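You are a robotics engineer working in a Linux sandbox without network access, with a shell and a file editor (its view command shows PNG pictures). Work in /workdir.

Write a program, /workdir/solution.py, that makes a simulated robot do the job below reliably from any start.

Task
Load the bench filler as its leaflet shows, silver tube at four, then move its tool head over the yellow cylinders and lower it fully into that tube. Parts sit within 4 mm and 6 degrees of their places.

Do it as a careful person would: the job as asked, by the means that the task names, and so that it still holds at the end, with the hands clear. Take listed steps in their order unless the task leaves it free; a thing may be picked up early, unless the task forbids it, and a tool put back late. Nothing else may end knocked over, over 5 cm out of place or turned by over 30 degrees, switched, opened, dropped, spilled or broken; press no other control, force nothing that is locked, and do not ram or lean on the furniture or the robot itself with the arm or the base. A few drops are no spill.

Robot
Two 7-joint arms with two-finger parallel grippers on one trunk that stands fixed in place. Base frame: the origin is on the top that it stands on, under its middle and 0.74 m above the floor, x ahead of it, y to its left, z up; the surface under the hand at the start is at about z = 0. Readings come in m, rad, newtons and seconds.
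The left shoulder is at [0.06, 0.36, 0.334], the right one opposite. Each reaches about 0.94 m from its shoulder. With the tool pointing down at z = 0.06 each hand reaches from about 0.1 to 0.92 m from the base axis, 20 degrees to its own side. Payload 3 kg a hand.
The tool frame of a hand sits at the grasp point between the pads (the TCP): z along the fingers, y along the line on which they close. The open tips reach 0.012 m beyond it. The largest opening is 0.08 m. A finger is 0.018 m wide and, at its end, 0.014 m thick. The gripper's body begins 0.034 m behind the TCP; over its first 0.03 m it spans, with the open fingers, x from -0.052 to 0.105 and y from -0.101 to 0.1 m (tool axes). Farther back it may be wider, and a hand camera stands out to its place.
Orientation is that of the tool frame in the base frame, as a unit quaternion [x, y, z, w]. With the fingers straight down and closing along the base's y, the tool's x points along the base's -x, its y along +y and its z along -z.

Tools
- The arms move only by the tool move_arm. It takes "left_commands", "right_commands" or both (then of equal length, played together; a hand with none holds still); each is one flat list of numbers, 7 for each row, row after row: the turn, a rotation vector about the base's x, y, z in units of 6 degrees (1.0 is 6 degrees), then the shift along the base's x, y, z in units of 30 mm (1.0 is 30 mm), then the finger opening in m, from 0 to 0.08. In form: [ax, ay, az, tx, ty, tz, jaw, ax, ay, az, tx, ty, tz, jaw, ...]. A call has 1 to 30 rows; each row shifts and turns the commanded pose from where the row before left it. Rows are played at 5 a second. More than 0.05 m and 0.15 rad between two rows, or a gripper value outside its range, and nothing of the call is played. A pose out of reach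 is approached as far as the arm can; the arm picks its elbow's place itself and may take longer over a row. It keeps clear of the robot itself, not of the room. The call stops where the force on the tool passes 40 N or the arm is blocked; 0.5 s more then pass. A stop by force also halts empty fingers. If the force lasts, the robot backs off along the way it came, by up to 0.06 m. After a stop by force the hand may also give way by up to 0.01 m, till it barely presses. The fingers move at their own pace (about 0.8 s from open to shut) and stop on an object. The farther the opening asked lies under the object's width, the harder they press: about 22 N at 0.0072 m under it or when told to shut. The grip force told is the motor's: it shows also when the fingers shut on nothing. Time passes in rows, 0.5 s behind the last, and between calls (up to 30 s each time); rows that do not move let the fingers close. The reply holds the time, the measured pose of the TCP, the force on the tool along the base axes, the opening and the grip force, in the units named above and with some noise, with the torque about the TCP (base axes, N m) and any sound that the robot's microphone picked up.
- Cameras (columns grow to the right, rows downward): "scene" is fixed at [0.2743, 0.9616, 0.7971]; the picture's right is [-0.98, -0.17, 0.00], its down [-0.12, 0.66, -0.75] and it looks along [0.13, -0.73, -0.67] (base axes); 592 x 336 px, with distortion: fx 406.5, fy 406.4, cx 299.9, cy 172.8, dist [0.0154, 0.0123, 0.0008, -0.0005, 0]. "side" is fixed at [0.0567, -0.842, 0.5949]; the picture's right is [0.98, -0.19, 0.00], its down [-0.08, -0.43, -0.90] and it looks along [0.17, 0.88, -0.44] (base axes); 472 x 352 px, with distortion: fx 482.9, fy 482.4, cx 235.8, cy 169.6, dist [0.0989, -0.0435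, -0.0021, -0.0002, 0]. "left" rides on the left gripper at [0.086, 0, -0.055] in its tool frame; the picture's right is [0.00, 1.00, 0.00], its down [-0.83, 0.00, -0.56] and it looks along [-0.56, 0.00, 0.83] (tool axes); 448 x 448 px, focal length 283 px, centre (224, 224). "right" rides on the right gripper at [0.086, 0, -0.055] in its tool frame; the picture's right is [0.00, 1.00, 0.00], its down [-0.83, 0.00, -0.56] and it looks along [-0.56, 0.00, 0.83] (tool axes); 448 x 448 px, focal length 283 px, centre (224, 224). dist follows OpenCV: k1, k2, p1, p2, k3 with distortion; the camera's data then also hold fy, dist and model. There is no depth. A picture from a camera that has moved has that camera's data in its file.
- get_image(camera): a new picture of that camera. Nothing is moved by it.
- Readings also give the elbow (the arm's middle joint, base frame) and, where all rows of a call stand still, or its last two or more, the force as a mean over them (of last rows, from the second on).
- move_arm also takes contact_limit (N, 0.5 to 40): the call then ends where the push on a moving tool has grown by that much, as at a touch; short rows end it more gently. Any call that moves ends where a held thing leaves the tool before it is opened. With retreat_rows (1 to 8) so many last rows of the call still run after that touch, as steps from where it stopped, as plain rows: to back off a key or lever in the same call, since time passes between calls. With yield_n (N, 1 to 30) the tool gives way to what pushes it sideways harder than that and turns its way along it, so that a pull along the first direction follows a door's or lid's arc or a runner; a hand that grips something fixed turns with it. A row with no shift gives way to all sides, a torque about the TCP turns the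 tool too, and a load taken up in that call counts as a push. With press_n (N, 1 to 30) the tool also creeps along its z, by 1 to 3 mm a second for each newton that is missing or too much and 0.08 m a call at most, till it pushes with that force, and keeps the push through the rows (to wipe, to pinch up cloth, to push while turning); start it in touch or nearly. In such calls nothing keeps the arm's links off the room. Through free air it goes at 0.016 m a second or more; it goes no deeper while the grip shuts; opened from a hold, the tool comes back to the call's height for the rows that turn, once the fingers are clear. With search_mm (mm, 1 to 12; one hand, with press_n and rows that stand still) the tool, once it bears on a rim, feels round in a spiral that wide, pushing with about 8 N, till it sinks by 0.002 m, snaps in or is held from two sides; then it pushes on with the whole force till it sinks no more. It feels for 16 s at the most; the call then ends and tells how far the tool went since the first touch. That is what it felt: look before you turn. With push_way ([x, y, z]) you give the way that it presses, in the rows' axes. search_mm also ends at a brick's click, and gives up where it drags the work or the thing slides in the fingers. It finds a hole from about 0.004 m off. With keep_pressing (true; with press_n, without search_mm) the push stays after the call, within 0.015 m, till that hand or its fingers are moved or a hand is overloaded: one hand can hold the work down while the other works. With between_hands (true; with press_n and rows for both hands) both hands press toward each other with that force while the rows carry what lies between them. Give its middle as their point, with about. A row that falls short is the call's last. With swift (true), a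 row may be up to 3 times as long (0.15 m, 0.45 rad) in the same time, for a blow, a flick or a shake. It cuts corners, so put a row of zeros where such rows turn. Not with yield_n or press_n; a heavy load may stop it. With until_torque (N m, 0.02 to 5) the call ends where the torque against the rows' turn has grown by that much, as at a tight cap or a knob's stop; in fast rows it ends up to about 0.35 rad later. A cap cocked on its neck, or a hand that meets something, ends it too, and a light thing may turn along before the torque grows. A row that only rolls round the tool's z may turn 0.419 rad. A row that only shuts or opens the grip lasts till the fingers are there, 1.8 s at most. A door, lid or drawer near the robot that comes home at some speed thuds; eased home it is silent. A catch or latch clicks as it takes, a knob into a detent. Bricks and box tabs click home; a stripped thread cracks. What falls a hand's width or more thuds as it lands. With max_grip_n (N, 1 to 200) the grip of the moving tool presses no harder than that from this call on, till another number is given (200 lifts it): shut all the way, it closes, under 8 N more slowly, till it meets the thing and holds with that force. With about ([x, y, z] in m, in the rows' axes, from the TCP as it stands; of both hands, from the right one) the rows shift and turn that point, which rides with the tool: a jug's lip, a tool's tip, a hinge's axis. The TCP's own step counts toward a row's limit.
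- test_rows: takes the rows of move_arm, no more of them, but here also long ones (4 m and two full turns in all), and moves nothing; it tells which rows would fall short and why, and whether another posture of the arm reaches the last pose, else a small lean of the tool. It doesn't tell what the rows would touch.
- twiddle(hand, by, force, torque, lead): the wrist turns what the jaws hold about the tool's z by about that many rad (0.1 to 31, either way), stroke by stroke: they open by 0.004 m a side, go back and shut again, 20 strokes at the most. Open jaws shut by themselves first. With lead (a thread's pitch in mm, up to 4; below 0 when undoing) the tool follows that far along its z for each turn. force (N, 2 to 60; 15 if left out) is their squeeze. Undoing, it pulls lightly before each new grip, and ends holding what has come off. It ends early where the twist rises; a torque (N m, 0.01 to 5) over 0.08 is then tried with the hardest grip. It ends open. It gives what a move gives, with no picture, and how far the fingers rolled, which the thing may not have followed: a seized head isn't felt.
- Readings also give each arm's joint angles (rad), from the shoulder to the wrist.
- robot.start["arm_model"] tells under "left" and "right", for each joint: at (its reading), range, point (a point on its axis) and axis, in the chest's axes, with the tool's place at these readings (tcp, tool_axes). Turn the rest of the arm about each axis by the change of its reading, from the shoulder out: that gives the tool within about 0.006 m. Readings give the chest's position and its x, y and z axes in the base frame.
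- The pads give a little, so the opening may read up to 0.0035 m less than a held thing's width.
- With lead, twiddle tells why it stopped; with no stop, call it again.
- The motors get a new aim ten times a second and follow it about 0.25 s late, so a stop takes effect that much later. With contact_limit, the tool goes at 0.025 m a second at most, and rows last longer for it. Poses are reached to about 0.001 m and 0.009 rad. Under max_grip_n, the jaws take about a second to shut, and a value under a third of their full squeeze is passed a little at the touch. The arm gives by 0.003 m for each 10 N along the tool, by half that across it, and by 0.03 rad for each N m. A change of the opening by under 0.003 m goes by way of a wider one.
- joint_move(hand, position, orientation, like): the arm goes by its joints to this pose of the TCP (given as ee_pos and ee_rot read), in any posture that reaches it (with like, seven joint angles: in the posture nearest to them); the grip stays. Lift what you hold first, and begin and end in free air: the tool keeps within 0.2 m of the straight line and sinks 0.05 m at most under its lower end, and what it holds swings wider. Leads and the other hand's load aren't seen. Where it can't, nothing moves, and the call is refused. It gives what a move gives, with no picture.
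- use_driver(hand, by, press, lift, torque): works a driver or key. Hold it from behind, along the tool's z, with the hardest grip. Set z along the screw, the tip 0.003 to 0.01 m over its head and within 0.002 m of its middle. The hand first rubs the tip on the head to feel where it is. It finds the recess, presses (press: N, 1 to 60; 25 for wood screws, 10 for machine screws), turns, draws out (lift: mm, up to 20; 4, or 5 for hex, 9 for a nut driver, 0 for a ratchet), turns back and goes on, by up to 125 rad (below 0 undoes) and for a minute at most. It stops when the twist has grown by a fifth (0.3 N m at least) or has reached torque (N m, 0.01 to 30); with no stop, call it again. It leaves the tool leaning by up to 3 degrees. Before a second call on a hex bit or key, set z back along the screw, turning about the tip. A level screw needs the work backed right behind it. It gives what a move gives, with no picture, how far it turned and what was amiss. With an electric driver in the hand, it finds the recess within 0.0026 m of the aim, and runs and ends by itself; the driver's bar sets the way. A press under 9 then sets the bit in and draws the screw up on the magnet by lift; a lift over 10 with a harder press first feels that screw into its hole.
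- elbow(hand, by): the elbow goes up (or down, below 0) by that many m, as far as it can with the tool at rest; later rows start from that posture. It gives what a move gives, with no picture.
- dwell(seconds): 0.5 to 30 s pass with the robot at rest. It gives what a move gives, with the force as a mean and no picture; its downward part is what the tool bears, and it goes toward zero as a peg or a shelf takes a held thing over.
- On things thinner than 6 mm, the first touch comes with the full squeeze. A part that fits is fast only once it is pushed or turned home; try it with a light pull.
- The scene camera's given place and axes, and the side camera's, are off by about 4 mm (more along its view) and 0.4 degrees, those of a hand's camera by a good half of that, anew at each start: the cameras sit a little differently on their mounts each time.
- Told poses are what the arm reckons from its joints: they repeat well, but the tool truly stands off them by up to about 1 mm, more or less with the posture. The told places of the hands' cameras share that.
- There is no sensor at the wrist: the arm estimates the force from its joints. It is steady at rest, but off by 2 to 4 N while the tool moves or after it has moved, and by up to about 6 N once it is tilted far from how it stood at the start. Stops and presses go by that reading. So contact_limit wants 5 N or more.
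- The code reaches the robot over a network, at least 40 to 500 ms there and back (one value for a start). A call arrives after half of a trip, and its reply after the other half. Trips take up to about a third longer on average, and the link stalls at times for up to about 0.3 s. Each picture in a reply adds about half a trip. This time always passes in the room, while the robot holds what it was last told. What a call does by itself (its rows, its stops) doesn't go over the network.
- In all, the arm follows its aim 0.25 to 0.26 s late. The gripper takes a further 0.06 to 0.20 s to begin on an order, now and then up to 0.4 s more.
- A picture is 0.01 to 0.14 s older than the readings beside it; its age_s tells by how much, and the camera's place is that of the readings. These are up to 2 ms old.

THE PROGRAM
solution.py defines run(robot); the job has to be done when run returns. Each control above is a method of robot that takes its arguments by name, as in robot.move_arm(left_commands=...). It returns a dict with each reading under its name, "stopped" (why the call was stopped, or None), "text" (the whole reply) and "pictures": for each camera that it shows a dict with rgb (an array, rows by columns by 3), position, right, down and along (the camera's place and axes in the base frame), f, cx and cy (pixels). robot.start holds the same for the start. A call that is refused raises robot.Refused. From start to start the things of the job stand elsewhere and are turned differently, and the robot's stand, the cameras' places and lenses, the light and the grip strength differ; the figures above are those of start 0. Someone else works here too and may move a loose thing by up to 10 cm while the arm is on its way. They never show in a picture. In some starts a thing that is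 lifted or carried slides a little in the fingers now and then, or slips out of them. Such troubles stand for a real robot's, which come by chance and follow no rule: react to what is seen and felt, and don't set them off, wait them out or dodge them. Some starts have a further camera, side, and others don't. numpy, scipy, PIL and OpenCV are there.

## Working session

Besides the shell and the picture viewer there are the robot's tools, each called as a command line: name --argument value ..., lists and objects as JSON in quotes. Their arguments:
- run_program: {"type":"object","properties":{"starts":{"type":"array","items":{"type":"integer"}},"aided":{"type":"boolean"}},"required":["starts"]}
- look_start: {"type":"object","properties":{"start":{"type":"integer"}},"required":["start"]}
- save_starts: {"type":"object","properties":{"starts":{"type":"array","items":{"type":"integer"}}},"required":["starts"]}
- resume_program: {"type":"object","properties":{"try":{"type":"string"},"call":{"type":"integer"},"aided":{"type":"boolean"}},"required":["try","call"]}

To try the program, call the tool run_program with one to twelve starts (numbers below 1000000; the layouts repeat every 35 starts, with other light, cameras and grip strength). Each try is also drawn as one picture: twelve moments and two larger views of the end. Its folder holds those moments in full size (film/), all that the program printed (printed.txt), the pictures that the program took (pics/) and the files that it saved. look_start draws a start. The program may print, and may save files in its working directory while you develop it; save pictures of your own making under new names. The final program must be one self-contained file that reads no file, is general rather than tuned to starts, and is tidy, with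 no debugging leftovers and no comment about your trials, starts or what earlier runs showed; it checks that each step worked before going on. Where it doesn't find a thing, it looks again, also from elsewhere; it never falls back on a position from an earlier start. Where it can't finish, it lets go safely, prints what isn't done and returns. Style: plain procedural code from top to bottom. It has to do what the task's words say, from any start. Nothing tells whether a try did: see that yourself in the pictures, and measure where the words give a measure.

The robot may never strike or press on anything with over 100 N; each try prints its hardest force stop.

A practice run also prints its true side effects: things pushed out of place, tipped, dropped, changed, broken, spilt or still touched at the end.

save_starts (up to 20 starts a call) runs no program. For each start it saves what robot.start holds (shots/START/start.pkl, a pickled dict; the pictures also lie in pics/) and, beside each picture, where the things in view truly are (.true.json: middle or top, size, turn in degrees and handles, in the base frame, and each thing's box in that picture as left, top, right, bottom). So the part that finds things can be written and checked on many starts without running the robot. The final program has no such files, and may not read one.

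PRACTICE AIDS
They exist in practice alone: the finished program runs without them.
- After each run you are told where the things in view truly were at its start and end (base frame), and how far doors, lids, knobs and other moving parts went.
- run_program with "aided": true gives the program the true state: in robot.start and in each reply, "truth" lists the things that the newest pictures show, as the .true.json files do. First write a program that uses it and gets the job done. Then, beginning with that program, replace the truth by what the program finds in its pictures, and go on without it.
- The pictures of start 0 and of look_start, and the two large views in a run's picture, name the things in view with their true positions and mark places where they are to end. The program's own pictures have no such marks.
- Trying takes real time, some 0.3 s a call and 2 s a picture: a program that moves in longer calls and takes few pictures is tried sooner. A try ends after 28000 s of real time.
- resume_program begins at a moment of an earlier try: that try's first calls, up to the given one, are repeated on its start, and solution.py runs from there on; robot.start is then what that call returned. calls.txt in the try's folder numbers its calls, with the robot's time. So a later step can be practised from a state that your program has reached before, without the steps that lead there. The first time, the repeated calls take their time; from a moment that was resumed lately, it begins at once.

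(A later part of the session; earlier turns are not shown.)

run_program --starts '[112,113,114,115,116,117,118,119,120,121,122,123]'

```text
start 112: the program ran to its end; ended at 530 s after 350 calls; force stops 0; side effects: none; picture: runs/034_start112/film.png
truly, at the start (base frame, m): small yellow cylinder middle [0.133, -0.013, 0.035], turned -47.0 degrees; short black tube middle [0.239, 0.57, 0.063], turned -90.0 degrees; small yellow cylinder middle [0.248, -0.176, 0.035], turned -78.0 degrees; short black tube middle [0.471, 0.57, 0.063], turned -90.0 degrees; small yellow cylinder middle [0.34, -0.066, 0.035], turned -166.0 degrees; short black tube middle [0.355, 0.57, 0.063], turned -90.0 degrees; small yellow cylinder middle [0.391, -0.201, 0.035], turned -24.0 degrees; short silver tube middle [0.297, 0.57, 0.063], turned -90.0 degrees; small yellow cylinder middle [0.433, -0.081, 0.035], turned -34.0 degrees; short black tube middle [0.413, 0.57, 0.063], turned -90.0 degrees; filler tool head middle [0.361, 0.45, 0.249], slid to 0.0 (shut 0.0, open 0.04); filler carriage middle [0.415, 0.45, 0.182], slid to 0.0 (shut 0.0, open 0.407); hose chart middle [0.624, -0.54, 0.133], turned -90.0 degrees; yellow hose plug middle [0.375, -0.29, 0.008], turned -90.0 degrees; yellow hose plug middle [0.375, -0.37, 0.008], turned -90.0 degrees; blue hose plug middle [0.375, -0.43, 0.008], turned -90.0 degrees
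truly, at the end (base frame, m): small yellow cylinder middle [0.36, 0.195, 0.051], turned -180.0 degrees; short black tube middle [0.36, 0.044, 0.086], turned 165.0 degrees; small yellow cylinder middle [0.36, 0.119, 0.051], turned 90.0 degrees; short black tube middle [0.36, 0.345, 0.086], turned -165.0 degrees; small yellow cylinder middle [0.36, 0.346, 0.051], turned 0.0 degrees; short black tube middle [0.36, 0.195, 0.086], turned -165.0 degrees; small yellow cylinder middle [0.36, 0.044, 0.051], turned 0.0 degrees; short silver tube middle [0.359, 0.12, 0.086], turned -165.0 degrees; small yellow cylinder middle [0.359, 0.271, 0.051], turned 0.0 degrees; short black tube middle [0.359, 0.271, 0.086], turned 180.0 degrees
truly, parts that move: filler tool head slides from 0 (shut) to 40 (open) mm: 0 at the start, 0 to 40 on the way, 40 at the end; filler carriage slides from 0 (shut) to 407 (open) mm: 0 at the start, 0 to 331.4 on the way, 331.2 at the end
Done: the filler is loaded and its head is down in the silver tube.

start 113: the program ran to its end; ended at 876 s after 530 calls; force stops 0; side effects: none; picture: runs/034_start113/film.png
truly, at the start (base frame, m): small yellow cylinder middle [0.262, -0.039, 0.035], turned 7.0 degrees; short black tube middle [0.239, 0.57, 0.063], turned -90.0 degrees; small yellow cylinder middle [0.101, -0.168, 0.035], turned 166.0 degrees; short black tube middle [0.471, 0.57, 0.063], turned -90.0 degrees; small yellow cylinder middle [0.35, -0.066, 0.035], turned 178.0 degrees; short black tube middle [0.355, 0.57, 0.063], turned -90.0 degrees; small yellow cylinder middle [0.296, -0.216, 0.035], turned 150.0 degrees; short silver tube middle [0.297, 0.57, 0.063], turned -90.0 degrees; small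 yellow cylinder middle [0.437, -0.168, 0.035], turned 88.0 degrees; short black tube middle [0.413, 0.57, 0.063], turned -90.0 degrees; filler tool head middle [0.361, 0.45, 0.249], slid to 0.0 (shut 0.0, open 0.04); filler carriage middle [0.415, 0.45, 0.182], slid to 0.0 (shut 0.0, open 0.407); hose chart middle [0.624, -0.54, 0.133], turned -90.0 degrees; yellow hose plug middle [0.375, -0.37, 0.008], turned -90.0 degrees; yellow hose plug middle [0.375, -0.29, 0.008], turned -90.0 degrees; blue hose plug middle [0.375, -0.43, 0.008], turned -90.0 degrees
truly, at the end (base frame, m): small yellow cylinder middle [0.359, 0.347, 0.051], turned 90.0 degrees; short black tube middle [0.36, 0.042, 0.086], turned 176.0 degrees; small yellow cylinder middle [0.36, 0.042, 0.051], turned -90.0 degrees; short black tube middle [0.359, 0.27, 0.086], turned -135.0 degrees; small yellow cylinder middle [0.36, 0.271, 0.051], turned 0.0 degrees; short black tube middle [0.359, 0.346, 0.086], turned 4.0 degrees; small yellow cylinder middle [0.36, 0.12, 0.051], turned 0.0 degrees; short silver tube middle [0.36, 0.119, 0.086], turned -150.0 degrees; small yellow cylinder middle [0.359, 0.195, 0.051], turned -180.0 degrees; short black tube middle [0.359, 0.195, 0.086], turned 180.0 degrees
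truly, parts that move: filler tool head slides from 0 (shut) to 40 (open) mm: 0 at the start, 0 to 40 on the way, 40 at the end; filler carriage slides from 0 (shut) to 407 (open) mm: 0 at the start, 0 to 331.3 on the way, 331.3 at the end
A tube slipped out of the fingers and has to be found again.
Done: the filler is loaded and its head is down in the silver tube.

start 114: the program ran to its end; ended at 643 s after 357 calls; force stops 0; side effects: none; picture: runs/034_start114/film.png
truly, at the start (base frame, m): small yellow cylinder middle [0.167, -0.081, 0.035], turned -108.0 degrees; short black tube middle [0.239, 0.57, 0.063], turned -90.0 degrees; small yellow cylinder middle [0.188, -0.226, 0.035], turned 39.0 degrees; short black tube middle [0.471, 0.57, 0.063], turned -90.0 degrees; small yellow cylinder middle [0.282, -0.082, 0.035], turned -73.0 degrees; short black tube middle [0.355, 0.57, 0.063], turned -90.0 degrees; small yellow cylinder middle [0.352, -0.197, 0.035], turned -47.0 degrees; short silver tube middle [0.297, 0.57, 0.063], turned -90.0 degrees; small yellow cylinder middle [0.43, -0.08, 0.035], turned -70.0 degrees; short black tube middle [0.413, 0.57, 0.063], turned -90.0 degrees; filler carriage middle [0.415, 0.45, 0.182], slid to 0.0 (shut 0.0, open 0.407); filler tool head middle [0.361, 0.45, 0.249], slid to 0.0 (shut 0.0, open 0.04); hose chart middle [0.624, -0.54, 0.133], turned -90.0 degrees; yellow hose plug middle [0.375, -0.37, 0.008], turned -90.0 degrees; blue hose plug middle [0.375, -0.43, 0.008], turned -90.0 degrees; yellow hose plug middle [0.375, -0.29, 0.008], turned -90.0 degrees
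truly, at the end (base frame, m): small yellow cylinder middle [0.36, 0.195, 0.051], turned 0.0 degrees; short black tube middle [0.359, 0.044, 0.086], turned 165.0 degrees; small yellow cylinder middle [0.359, 0.044, 0.051], turned 180.0 degrees; short black tube middle [0.361, 0.347, 0.086], turned -165.0 degrees; small yellow cylinder middle [0.36, 0.271, 0.051], turned 0.0 degrees; short black tube middle [0.36, 0.195, 0.086], turned 150.0 degrees; small yellow cylinder middle [0.36, 0.119, 0.051], turned 90.0 degrees; short silver tube middle [0.36, 0.119, 0.086], turned -45.0 degrees; small yellow cylinder middle [0.361, 0.347, 0.051], turned -90.0 degrees; short black tube middle [0.36, 0.271, 0.086], turned 180.0 degrees
truly, parts that move: filler carriage slides from 0 (shut) to 407 (open) mm: 0 at the start, 0 to 331.3 on the way, 331.2 at the end; filler tool head slides from 0 (shut) to 40 (open) mm: 0 at the start, 0 to 40 on the way, 40 at the end
Done: the filler is loaded and its head is down in the silver tube.

start 115: the program ran to its end; ended at 589 s after 373 calls; force stops 0; side effects: none; picture: runs/034_start115/film.png
truly, at the start (base frame, m): small yellow cylinder middle [0.24, 0.03, 0.035], turned -163.0 degrees; short black tube middle [0.239, 0.62, 0.063], turned -90.0 degrees; small yellow cylinder middle [0.247, -0.191, 0.035], turned -116.0 degrees; short black tube middle [0.471, 0.62, 0.063], turned -90.0 degrees; small yellow cylinder middle [0.352, -0.015, 0.035], turned -105.0 degrees; short black tube middle [0.355, 0.62, 0.063], turned -90.0 degrees; small yellow cylinder middle [0.343, -0.109, 0.035], turned -22.0 degrees; short silver tube middle [0.297, 0.62, 0.063], turned -90.0 degrees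; small yellow cylinder middle [0.443, -0.042, 0.035], turned 8.0 degrees; short black tube middle [0.413, 0.62, 0.063], turned -90.0 degrees; filler leaflet middle [0.611, 0.101, 0.133], turned -90.0 degrees; filler tool head middle [0.361, 0.5, 0.249], slid to 0.0 (shut 0.0, open 0.04); filler carriage middle [0.415, 0.5, 0.182], slid to 0.0 (shut 0.0, open 0.407); hose chart middle [0.624, -0.49, 0.133], turned -90.0 degrees; yellow hose plug middle [0.375, -0.24, 0.008], turned -90.0 degrees
truly, at the end (base frame, m): small yellow cylinder middle [0.36, 0.321, 0.051], turned -90.0 degrees; short black tube middle [0.359, 0.093, 0.086], turned -180.0 degrees; small yellow cylinder middle [0.36, 0.092, 0.051], turned -90.0 degrees; short black tube middle [0.359, 0.397, 0.086], turned -135.0 degrees; small yellow cylinder middle [0.36, 0.396, 0.051], turned 90.0 degrees; short black tube middle [0.359, 0.245, 0.086], turned 180.0 degrees; small yellow cylinder middle [0.359, 0.168, 0.051], turned 90.0 degrees; short silver tube middle [0.359, 0.169, 0.086], turned -105.0 degrees; small yellow cylinder middle [0.359, 0.245, 0.051], turned 0.0 degrees; short black tube middle [0.359, 0.32, 0.086], turned -180.0 degrees
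truly, parts that move: filler tool head slides from 0 (shut) to 40 (open) mm: 0 at the start, 0 to 40 on the way, 40 at the end; filler carriage slides from 0 (shut) to 407 (open) mm: 0 at the start, 0 to 331.6 on the way, 330.9 at the end
Done: the filler is loaded and its head is down in the silver tube.

start 116: the program ran to its end; ended at 668 s after 373 calls; force stops 0; side effects: none; picture: runs/034_start116/film.png
truly, at the start (base frame, m): small yellow cylinder middle [0.085, -0.111, 0.035], turned 54.0 degrees; short black tube middle [0.239, 0.57, 0.063], turned -90.0 degrees; small yellow cylinder middle [0.244, -0.182, 0.035], turned -156.0 degrees; short black tube middle [0.471, 0.57, 0.063], turned -90.0 degrees; small yellow cylinder middle [0.225, -0.075, 0.035], turned -169.0 degrees; short black tube middle [0.355, 0.57, 0.063], turned -90.0 degrees; small yellow cylinder middle [0.408, -0.215, 0.035], turned -89.0 degrees; short silver tube middle [0.297, 0.57, 0.063], turned -90.0 degrees; small yellow cylinder middle [0.422, -0.13, 0.035], turned 109.0 degrees; short black tube middle [0.413, 0.57, 0.063], turned -90.0 degrees; filler carriage middle [0.415, 0.45, 0.182], slid to 0.0 (shut 0.0, open 0.407); filler tool head middle [0.361, 0.45, 0.249], slid to 0.0 (shut 0.0, open 0.04); yellow hose plug middle [0.375, -0.29, 0.008], turned -90.0 degrees; yellow hose plug middle [0.375, -0.37, 0.008], turned -90.0 degrees; blue hose plug middle [0.375, -0.43, 0.008], turned -90.0 degrees; yellow air hose middle [0.27, -0.331, 0.003]
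truly, at the end (base frame, m): small yellow cylinder middle [0.36, 0.195, 0.051], turned 180.0 degrees; short black tube middle [0.36, 0.044, 0.086], turned -180.0 degrees; small yellow cylinder middle [0.36, 0.271, 0.051], turned 0.0 degrees; short black tube middle [0.36, 0.348, 0.086], turned -165.0 degrees; small yellow cylinder middle [0.36, 0.347, 0.051], turned -90.0 degrees; short black tube middle [0.36, 0.195, 0.086], turned 148.0 degrees; small yellow cylinder middle [0.36, 0.118, 0.051], turned 0.0 degrees; short silver tube middle [0.359, 0.119, 0.086], turned -132.0 degrees; small yellow cylinder middle [0.361, 0.043, 0.051], turned 180.0 degrees; short black tube middle [0.36, 0.271, 0.086], turned 180.0 degrees
truly, parts that move: filler carriage slides from 0 (shut) to 407 (open) mm: 0 at the start, 0 to 331.3 on the way, 331.3 at the end; filler tool head slides from 0 (shut) to 40 (open) mm: 0 at the start, 0 to 40 on the way, 40 at the end
A holder slipped out of the fingers and has to be found again.
Done: the filler is loaded and its head is down in the silver tube.

start 117: the program ran to its end; ended at 560 s after 366 calls; force stops 0; side effects: none; picture: runs/034_start117/film.png
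truly, at the start (base frame, m): small yellow cylinder middle [0.115, -0.155, 0.035], turned -155.0 degrees; short black tube middle [0.239, 0.52, 0.063], turned -90.0 degrees; small yellow cylinder middle [0.221, -0.27, 0.035], turned 0.0 degrees; short black tube middle [0.471, 0.52, 0.063], turned -90.0 degrees; small yellow cylinder middle [0.208, -0.113, 0.035], turned 112.0 degrees; short black tube middle [0.355, 0.52, 0.063], turned -90.0 degrees; small yellow cylinder middle [0.397, -0.21, 0.035], turned 28.0 degrees; short silver tube middle [0.297, 0.52, 0.063], turned -90.0 degrees; small yellow cylinder middle [0.42, -0.115, 0.035], turned -80.0 degrees; short black tube middle [0.413, 0.52, 0.063], turned -90.0 degrees; filler tool head middle [0.361, 0.4, 0.249], slid to 0.0 (shut 0.0, open 0.04); filler carriage middle [0.415, 0.4, 0.182], slid to 0.0 (shut 0.0, open 0.407); yellow hose plug middle [0.375, -0.42, 0.008], turned -90.0 degrees; yellow hose plug middle [0.375, -0.34, 0.008], turned -90.0 degrees; blue hose plug middle [0.375, -0.48, 0.008], turned -90.0 degrees; yellow air hose middle [0.27, -0.38, 0.003]
truly, at the end (base frame, m): small yellow cylinder middle [0.36, 0.069, 0.051], turned -90.0 degrees; short black tube middle [0.36, -0.007, 0.086], turned -120.0 degrees; small yellow cylinder middle [0.36, -0.006, 0.051], turned -180.0 degrees; short black tube middle [0.36, 0.297, 0.086], turned -165.0 degrees; small yellow cylinder middle [0.359, 0.221, 0.051], turned -90.0 degrees; short black tube middle [0.359, 0.145, 0.086], turned 165.0 degrees; small yellow cylinder middle [0.359, 0.145, 0.051], turned -180.0 degrees; short silver tube middle [0.36, 0.069, 0.086], turned -105.0 degrees; small yellow cylinder middle [0.36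, 0.297, 0.051], turned -90.0 degrees; short black tube middle [0.359, 0.221, 0.086], turned 180.0 degrees
truly, parts that move: filler tool head slides from 0 (shut) to 40 (open) mm: 0 at the start, 0 to 40 on the way, 40 at the end; filler carriage slides from 0 (shut) to 407 (open) mm: 0 at the start, 0 to 331.4 on the way, 331.3 at the end
Done: the filler is loaded and its head is down in the silver tube.

start 118: the program ran to its end; ended at 586 s after 359 calls; force stops 0; side effects: none; picture: runs/034_start118/film.png
truly, at the start (base frame, m): small yellow cylinder middle [0.217, 0.003, 0.035], turned -79.0 degrees; short black tube middle [0.239, 0.52, 0.063], turned -90.0 degrees; small yellow cylinder middle [0.179, -0.171, 0.035], turned -157.0 degrees; short black tube middle [0.471, 0.52, 0.063], turned -90.0 degrees; small yellow cylinder middle [0.324, -0.131, 0.035], turned -153.0 degrees; short black tube middle [0.355, 0.52, 0.063], turned -90.0 degrees; small yellow cylinder middle [0.332, -0.278, 0.035], turned -22.0 degrees; short silver tube middle [0.297, 0.52, 0.063], turned -90.0 degrees; small yellow cylinder middle [0.429, -0.168, 0.035], turned 104.0 degrees; short black tube middle [0.413, 0.52, 0.063], turned -90.0 degrees; yellow hose plug middle [0.375, -0.42, 0.008], turned -90.0 degrees; yellow hose plug middle [0.375, -0.34, 0.008], turned -90.0 degrees; hose chart middle [0.624, -0.59, 0.133], turned -90.0 degrees; blue hose plug middle [0.375, -0.48, 0.008], turned -90.0 degrees; filler leaflet middle [0.61, -0.035, 0.133], turned -91.0 degrees; blue hose plug middle [0.375, -0.56, 0.008], turned -90.0 degrees
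truly, at the end (base frame, m): small yellow cylinder middle [0.359, 0.298, 0.051], turned 0.0 degrees; short black tube middle [0.362, -0.007, 0.086], turned -120.0 degrees; small yellow cylinder middle [0.36, 0.07, 0.051], turned 0.0 degrees; short black tube middle [0.361, 0.298, 0.086], turned -165.0 degrees; small yellow cylinder middle [0.36, 0.22, 0.051], turned 0.0 degrees; short black tube middle [0.36, 0.146, 0.086], turned -105.0 degrees; small yellow cylinder middle [0.361, -0.007, 0.051], turned 0.0 degrees; short silver tube middle [0.36, 0.069, 0.086], turned -120.0 degrees; small yellow cylinder middle [0.36, 0.145, 0.051], turned -180.0 degrees; short black tube middle [0.36, 0.22, 0.086], turned 180.0 degrees
truly, parts that move: filler tool head slides from 0 (shut) to 40 (open) mm: 0 at the start, 0 to 40 on the way, 40 at the end; filler carriage slides from 0 (shut) to 407 (open) mm: 0 at the start, 0 to 331.5 on the way, 331.1 at the end
Done: the filler is loaded and its head is down in the silver tube.

start 119: the program ran to its end; ended at 589 s after 365 calls; force stops 0; side effects: none; picture: runs/034_start119/film.png
truly, at the start (base frame, m): small yellow cylinder middle [0.091, 0.137, 0.035], turned 31.0 degrees; short black tube middle [0.239, 0.67, 0.063], turned -90.0 degrees; small yellow cylinder middle [0.22, 0.01, 0.035], turned -14.0 degrees; short black tube middle [0.471, 0.67, 0.063], turned -90.0 degrees; small yellow cylinder middle [0.363, 0.009, 0.035], turned -51.0 degrees; short black tube middle [0.355, 0.67, 0.063], turned -90.0 degrees; small yellow cylinder middle [0.39, -0.124, 0.035], turned -177.0 degrees; short silver tube middle [0.297, 0.67, 0.063], turned -90.0 degrees; small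 yellow cylinder middle [0.465, 0.001, 0.035], turned 30.0 degrees; short black tube middle [0.413, 0.67, 0.063], turned -90.0 degrees; filler tool head middle [0.361, 0.55, 0.249], slid to 0.0 (shut 0.0, open 0.04); filler carriage middle [0.415, 0.55, 0.182], slid to 0.0 (shut 0.0, open 0.407); filler leaflet middle [0.617, 0.136, 0.133], turned -90.0 degrees; yellow hose plug middle [0.375, -0.19, 0.008], turned -90.0 degrees
truly, at the end (base frame, m): small yellow cylinder middle [0.36, 0.219, 0.051], turned 180.0 degrees; short black tube middle [0.361, 0.144, 0.086], turned -180.0 degrees; small yellow cylinder middle [0.36, 0.295, 0.051], turned 90.0 degrees; short black tube middle [0.359, 0.447, 0.086], turned -120.0 degrees; small yellow cylinder middle [0.36, 0.447, 0.051], turned 90.0 degrees; short black tube middle [0.36, 0.295, 0.086], turned -165.0 degrees; small yellow cylinder middle [0.36, 0.143, 0.051], turned 180.0 degrees; short silver tube middle [0.36, 0.218, 0.086], turned 165.0 degrees; small yellow cylinder middle [0.36, 0.371, 0.051], turned 90.0 degrees; short black tube middle [0.36, 0.371, 0.086], turned -165.0 degrees
truly, parts that move: filler tool head slides from 0 (shut) to 40 (open) mm: 0 at the start, 0 to 40 on the way, 40 at the end; filler carriage slides from 0 (shut) to 407 (open) mm: 0 at the start, 0 to 331.6 on the way, 330.7 at the end
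Done: the filler is loaded and its head is down in the silver tube.

start 120: the program ran to its end; ended at 596 s after 360 calls; force stops 0; side effects: none; picture: runs/034_start120/film.png
truly, at the start (base frame, m): small yellow cylinder middle [0.223, 0.071, 0.035], turned 179.0 degrees; short black tube middle [0.239, 0.62, 0.063], turned -90.0 degrees; small yellow cylinder middle [0.142, -0.104, 0.035], turned -17.0 degrees; short black tube middle [0.471, 0.62, 0.063], turned -90.0 degrees; small yellow cylinder middle [0.257, -0.039, 0.035], turned -128.0 degrees; short black tube middle [0.355, 0.62, 0.063], turned -90.0 degrees; small yellow cylinder middle [0.341, -0.15, 0.035], turned 3.0 degrees; short silver tube middle [0.297, 0.62, 0.063], turned -90.0 degrees; small yellow cylinder middle [0.371, -0.057, 0.035], turned -89.0 degrees; short black tube middle [0.413, 0.62, 0.063], turned -90.0 degrees; filler leaflet middle [0.607, 0.097, 0.133], turned -87.0 degrees; filler tool head middle [0.361, 0.5, 0.249], slid to 0.0 (shut 0.0, open 0.04); filler carriage middle [0.415, 0.5, 0.182], slid to 0.0 (shut 0.0, open 0.407); yellow hose plug middle [0.375, -0.24, 0.008], turned -90.0 degrees; yellow hose plug middle [0.375, -0.32, 0.008], turned -90.0 degrees; blue hose plug middle [0.375, -0.38, 0.008], turned -90.0 degrees
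truly, at the end (base frame, m): small yellow cylinder middle [0.36, 0.321, 0.051], turned -90.0 degrees; short black tube middle [0.359, 0.093, 0.086], turned -180.0 degrees; small yellow cylinder middle [0.36, 0.093, 0.051], turned 0.0 degrees; short black tube middle [0.359, 0.398, 0.086], turned -135.0 degrees; small yellow cylinder middle [0.359, 0.397, 0.051], turned 90.0 degrees; short black tube middle [0.36, 0.245, 0.086], turned 180.0 degrees; small yellow cylinder middle [0.36, 0.169, 0.051], turned 90.0 degrees; short silver tube middle [0.359, 0.169, 0.086], turned -105.0 degrees; small yellow cylinder middle [0.359, 0.245, 0.051], turned -90.0 degrees; short black tube middle [0.359, 0.321, 0.086], turned 180.0 degrees
truly, parts that move: filler tool head slides from 0 (shut) to 40 (open) mm: 0 at the start, 0 to 40 on the way, 40 at the end; filler carriage slides from 0 (shut) to 407 (open) mm: 0 at the start, 0 to 331.4 on the way, 330.9 at the end
Done: the filler is loaded and its head is down in the silver tube.

start 121: the program ran to its end; ended at 786 s after 425 calls; force stops 0; side effects: none; picture: runs/034_start121/film.png
truly, at the start (base frame, m): small yellow cylinder middle [0.201, 0.04, 0.035], turned -165.0 degrees; short black tube middle [0.239, 0.57, 0.063], turned -90.0 degrees; small yellow cylinder middle [0.254, -0.101, 0.035], turned 19.0 degrees; short black tube middle [0.471, 0.57, 0.063], turned -90.0 degrees; small yellow cylinder middle [0.353, -0.079, 0.035], turned -75.0 degrees; short black tube middle [0.355, 0.57, 0.063], turned -90.0 degrees; small yellow cylinder middle [0.344, -0.214, 0.035], turned 37.0 degrees; short silver tube middle [0.297, 0.57, 0.063], turned -90.0 degrees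; small yellow cylinder middle [0.442, -0.114, 0.035], turned -58.0 degrees; short black tube middle [0.413, 0.57, 0.063], turned -90.0 degrees; filler tool head middle [0.361, 0.45, 0.249], slid to 0.0 (shut 0.0, open 0.04); filler carriage middle [0.415, 0.45, 0.182], slid to 0.0 (shut 0.0, open 0.407); yellow hose plug middle [0.375, -0.29, 0.008], turned -90.0 degrees; yellow hose plug middle [0.375, -0.37, 0.008], turned -90.0 degrees; blue hose plug middle [0.375, -0.43, 0.008], turned -90.0 degrees; filler leaflet middle [0.615, 0.022, 0.133], turned -89.0 degrees
truly, at the end (base frame, m): small yellow cylinder middle [0.36, 0.347, 0.051], turned 180.0 degrees; short black tube middle [0.36, 0.044, 0.086], turned 180.0 degrees; small yellow cylinder middle [0.36, 0.195, 0.051], turned -180.0 degrees; short black tube middle [0.36, 0.347, 0.086], turned -167.0 degrees; small yellow cylinder middle [0.36, 0.271, 0.051], turned 90.0 degrees; short black tube middle [0.359, 0.195, 0.086], turned -165.0 degrees; small yellow cylinder middle [0.36, 0.043, 0.051], turned 180.0 degrees; short silver tube middle [0.36, 0.119, 0.086], turned -180.0 degrees; small yellow cylinder middle [0.36, 0.119, 0.051], turned -90.0 degrees; short black tube middle [0.359, 0.272, 0.086], turned -168.0 degrees
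truly, parts that move: filler tool head slides from 0 (shut) to 40 (open) mm: 0 at the start, 0 to 40 on the way, 40 at the end; filler carriage slides from 0 (shut) to 407 (open) mm: 0 at the start, 0 to 331.6 on the way, 331.2 at the end
A holder slipped out of the fingers and has to be found again.
A tube slipped out of the fingers and has to be found again.
A tube slipped out of the fingers and has to be found again.
Done: the filler is loaded and its head is down in the silver tube.

start 122: the program ran to its end; ended at 691 s after 392 calls; force stops 0; side effects: none; picture: runs/034_start122/film.png
truly, at the start (base frame, m): small yellow cylinder middle [0.088, 0.059, 0.035], turned 18.0 degrees; short black tube middle [0.239, 0.62, 0.063], turned -90.0 degrees; small yellow cylinder middle [0.192, -0.084, 0.035], turned 108.0 degrees; short black tube middle [0.471, 0.62, 0.063], turned -90.0 degrees; small yellow cylinder middle [0.289, -0.05, 0.035], turned 44.0 degrees; short black tube middle [0.355, 0.62, 0.063], turned -90.0 degrees; small yellow cylinder middle [0.397, -0.162, 0.035], turned 153.0 degrees; short silver tube middle [0.297, 0.62, 0.063], turned -90.0 degrees; small yellow cylinder middle [0.39, -0.03, 0.035], turned -105.0 degrees; short black tube middle [0.413, 0.62, 0.063], turned -90.0 degrees; filler tool head middle [0.361, 0.5, 0.249], slid to 0.0 (shut 0.0, open 0.04); filler carriage middle [0.415, 0.5, 0.182], slid to 0.0 (shut 0.0, open 0.407); filler leaflet middle [0.585, 0.042, 0.133], turned -93.0 degrees; hose chart middle [0.624, -0.49, 0.133], turned -90.0 degrees; yellow hose plug middle [0.375, -0.24, 0.008], turned -90.0 degrees
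truly, at the end (base frame, m): small yellow cylinder middle [0.36, 0.244, 0.051], turned -180.0 degrees; short black tube middle [0.36, 0.093, 0.086], turned 165.0 degrees; small yellow cylinder middle [0.36, 0.168, 0.051], turned -90.0 degrees; short black tube middle [0.36, 0.396, 0.086], turned -120.0 degrees; small yellow cylinder middle [0.359, 0.396, 0.051], turned -90.0 degrees; short black tube middle [0.361, 0.244, 0.086], turned 180.0 degrees; small yellow cylinder middle [0.36, 0.092, 0.051], turned 180.0 degrees; short silver tube middle [0.36, 0.169, 0.086], turned -105.0 degrees; small yellow cylinder middle [0.36, 0.321, 0.051], turned -90.0 degrees; short black tube middle [0.36, 0.32, 0.086], turned 180.0 degrees
truly, parts that move: filler tool head slides from 0 (shut) to 40 (open) mm: 0 at the start, 0 to 40 on the way, 40 at the end; filler carriage slides from 0 (shut) to 407 (open) mm: 0 at the start, 0 to 331.8 on the way, 330.7 at the end
Done: the filler is loaded and its head is down in the silver tube.

start 123: the program ran to its end; ended at 731 s after 367 calls; force stops 0; side effects: none; picture: runs/034_start123/film.png
truly, at the start (base frame, m): small yellow cylinder middle [0.059, 0.135, 0.035], turned -105.0 degrees; short black tube middle [0.239, 0.67, 0.063], turned -90.0 degrees; small yellow cylinder middle [0.16, -0.123, 0.035], turned -99.0 degrees; short black tube middle [0.471, 0.67, 0.063], turned -90.0 degrees; small yellow cylinder middle [0.237, 0.075, 0.035], turned 21.0 degrees; short black tube middle [0.355, 0.67, 0.063], turned -90.0 degrees; small yellow cylinder middle [0.252, -0.013, 0.035], turned 92.0 degrees; short silver tube middle [0.297, 0.67, 0.063], turned -90.0 degrees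; small yellow cylinder middle [0.384, -0.013, 0.035], turned -137.0 degrees; short black tube middle [0.413, 0.67, 0.063], turned -90.0 degrees; filler tool head middle [0.361, 0.55, 0.249], slid to 0.0 (shut 0.0, open 0.04); filler carriage middle [0.415, 0.55, 0.182], slid to 0.0 (shut 0.0, open 0.407); filler leaflet middle [0.598, 0.129, 0.133], turned -88.0 degrees; hose chart middle [0.624, -0.44, 0.133], turned -90.0 degrees; yellow hose plug middle [0.375, -0.19, 0.008], turned -90.0 degrees; yellow hose plug middle [0.375, -0.27, 0.008], turned -90.0 degrees
truly, at the end (base frame, m): small yellow cylinder middle [0.36, 0.219, 0.051], turned -180.0 degrees; short black tube middle [0.361, 0.143, 0.086], turned -180.0 degrees; small yellow cylinder middle [0.36, 0.142, 0.051], turned -90.0 degrees; short black tube middle [0.359, 0.447, 0.086], turned -120.0 degrees; small yellow cylinder middle [0.36, 0.37, 0.051], turned 0.0 degrees; short black tube middle [0.36, 0.295, 0.086], turned 175.0 degrees; small yellow cylinder middle [0.36, 0.295, 0.051], turned 180.0 degrees; short silver tube middle [0.36, 0.219, 0.086], turned 165.0 degrees; small yellow cylinder middle [0.359, 0.447, 0.051], turned 0.0 degrees; short black tube middle [0.36, 0.37, 0.086], turned -180.0 degrees
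truly, parts that move: filler tool head slides from 0 (shut) to 40 (open) mm: 0 at the start, 0 to 40 on the way, 40 at the end; filler carriage slides from 0 (shut) to 407 (open) mm: 0 at the start, 0 to 331.4 on the way, 330.7 at the end
Done: the filler is loaded and its head is down in the silver tube.
```

```bash
cd /workdir && ls runs/034_start113/pics | tail -12; python - <<'E'
import glob
from PIL import Image, ImageDraw
rows=[]
for r in ('033_start104','034_start113','034_start121'):
    f=sorted(glob.glob(f'runs/{r}/pics/*.png'))
    rows.append([(r,x) for x in (f[-4],f[-2],f[-1])])
W=448
im=Image.new('RGB',(W*3,W*3))
for j,row in enumerate(rows):
    for i,(r,x) in enumerate(row):
        p=Image.open(x).convert('RGB').resize((W,W)); ImageDraw.Draw(p).text((4,4),r+' '+x.split('/')[-1],fill=(255,0,0)); im.paste(p,(i*W,j*W))
im.save('v/end_check1.png')
E
```

```text
545_right.json
545_right.png
551_right.json
551_right.png
555_right.json
555_right.png
561_left.json
561_left.png
573_left.json
573_left.png
582_left.json
582_left.png
```

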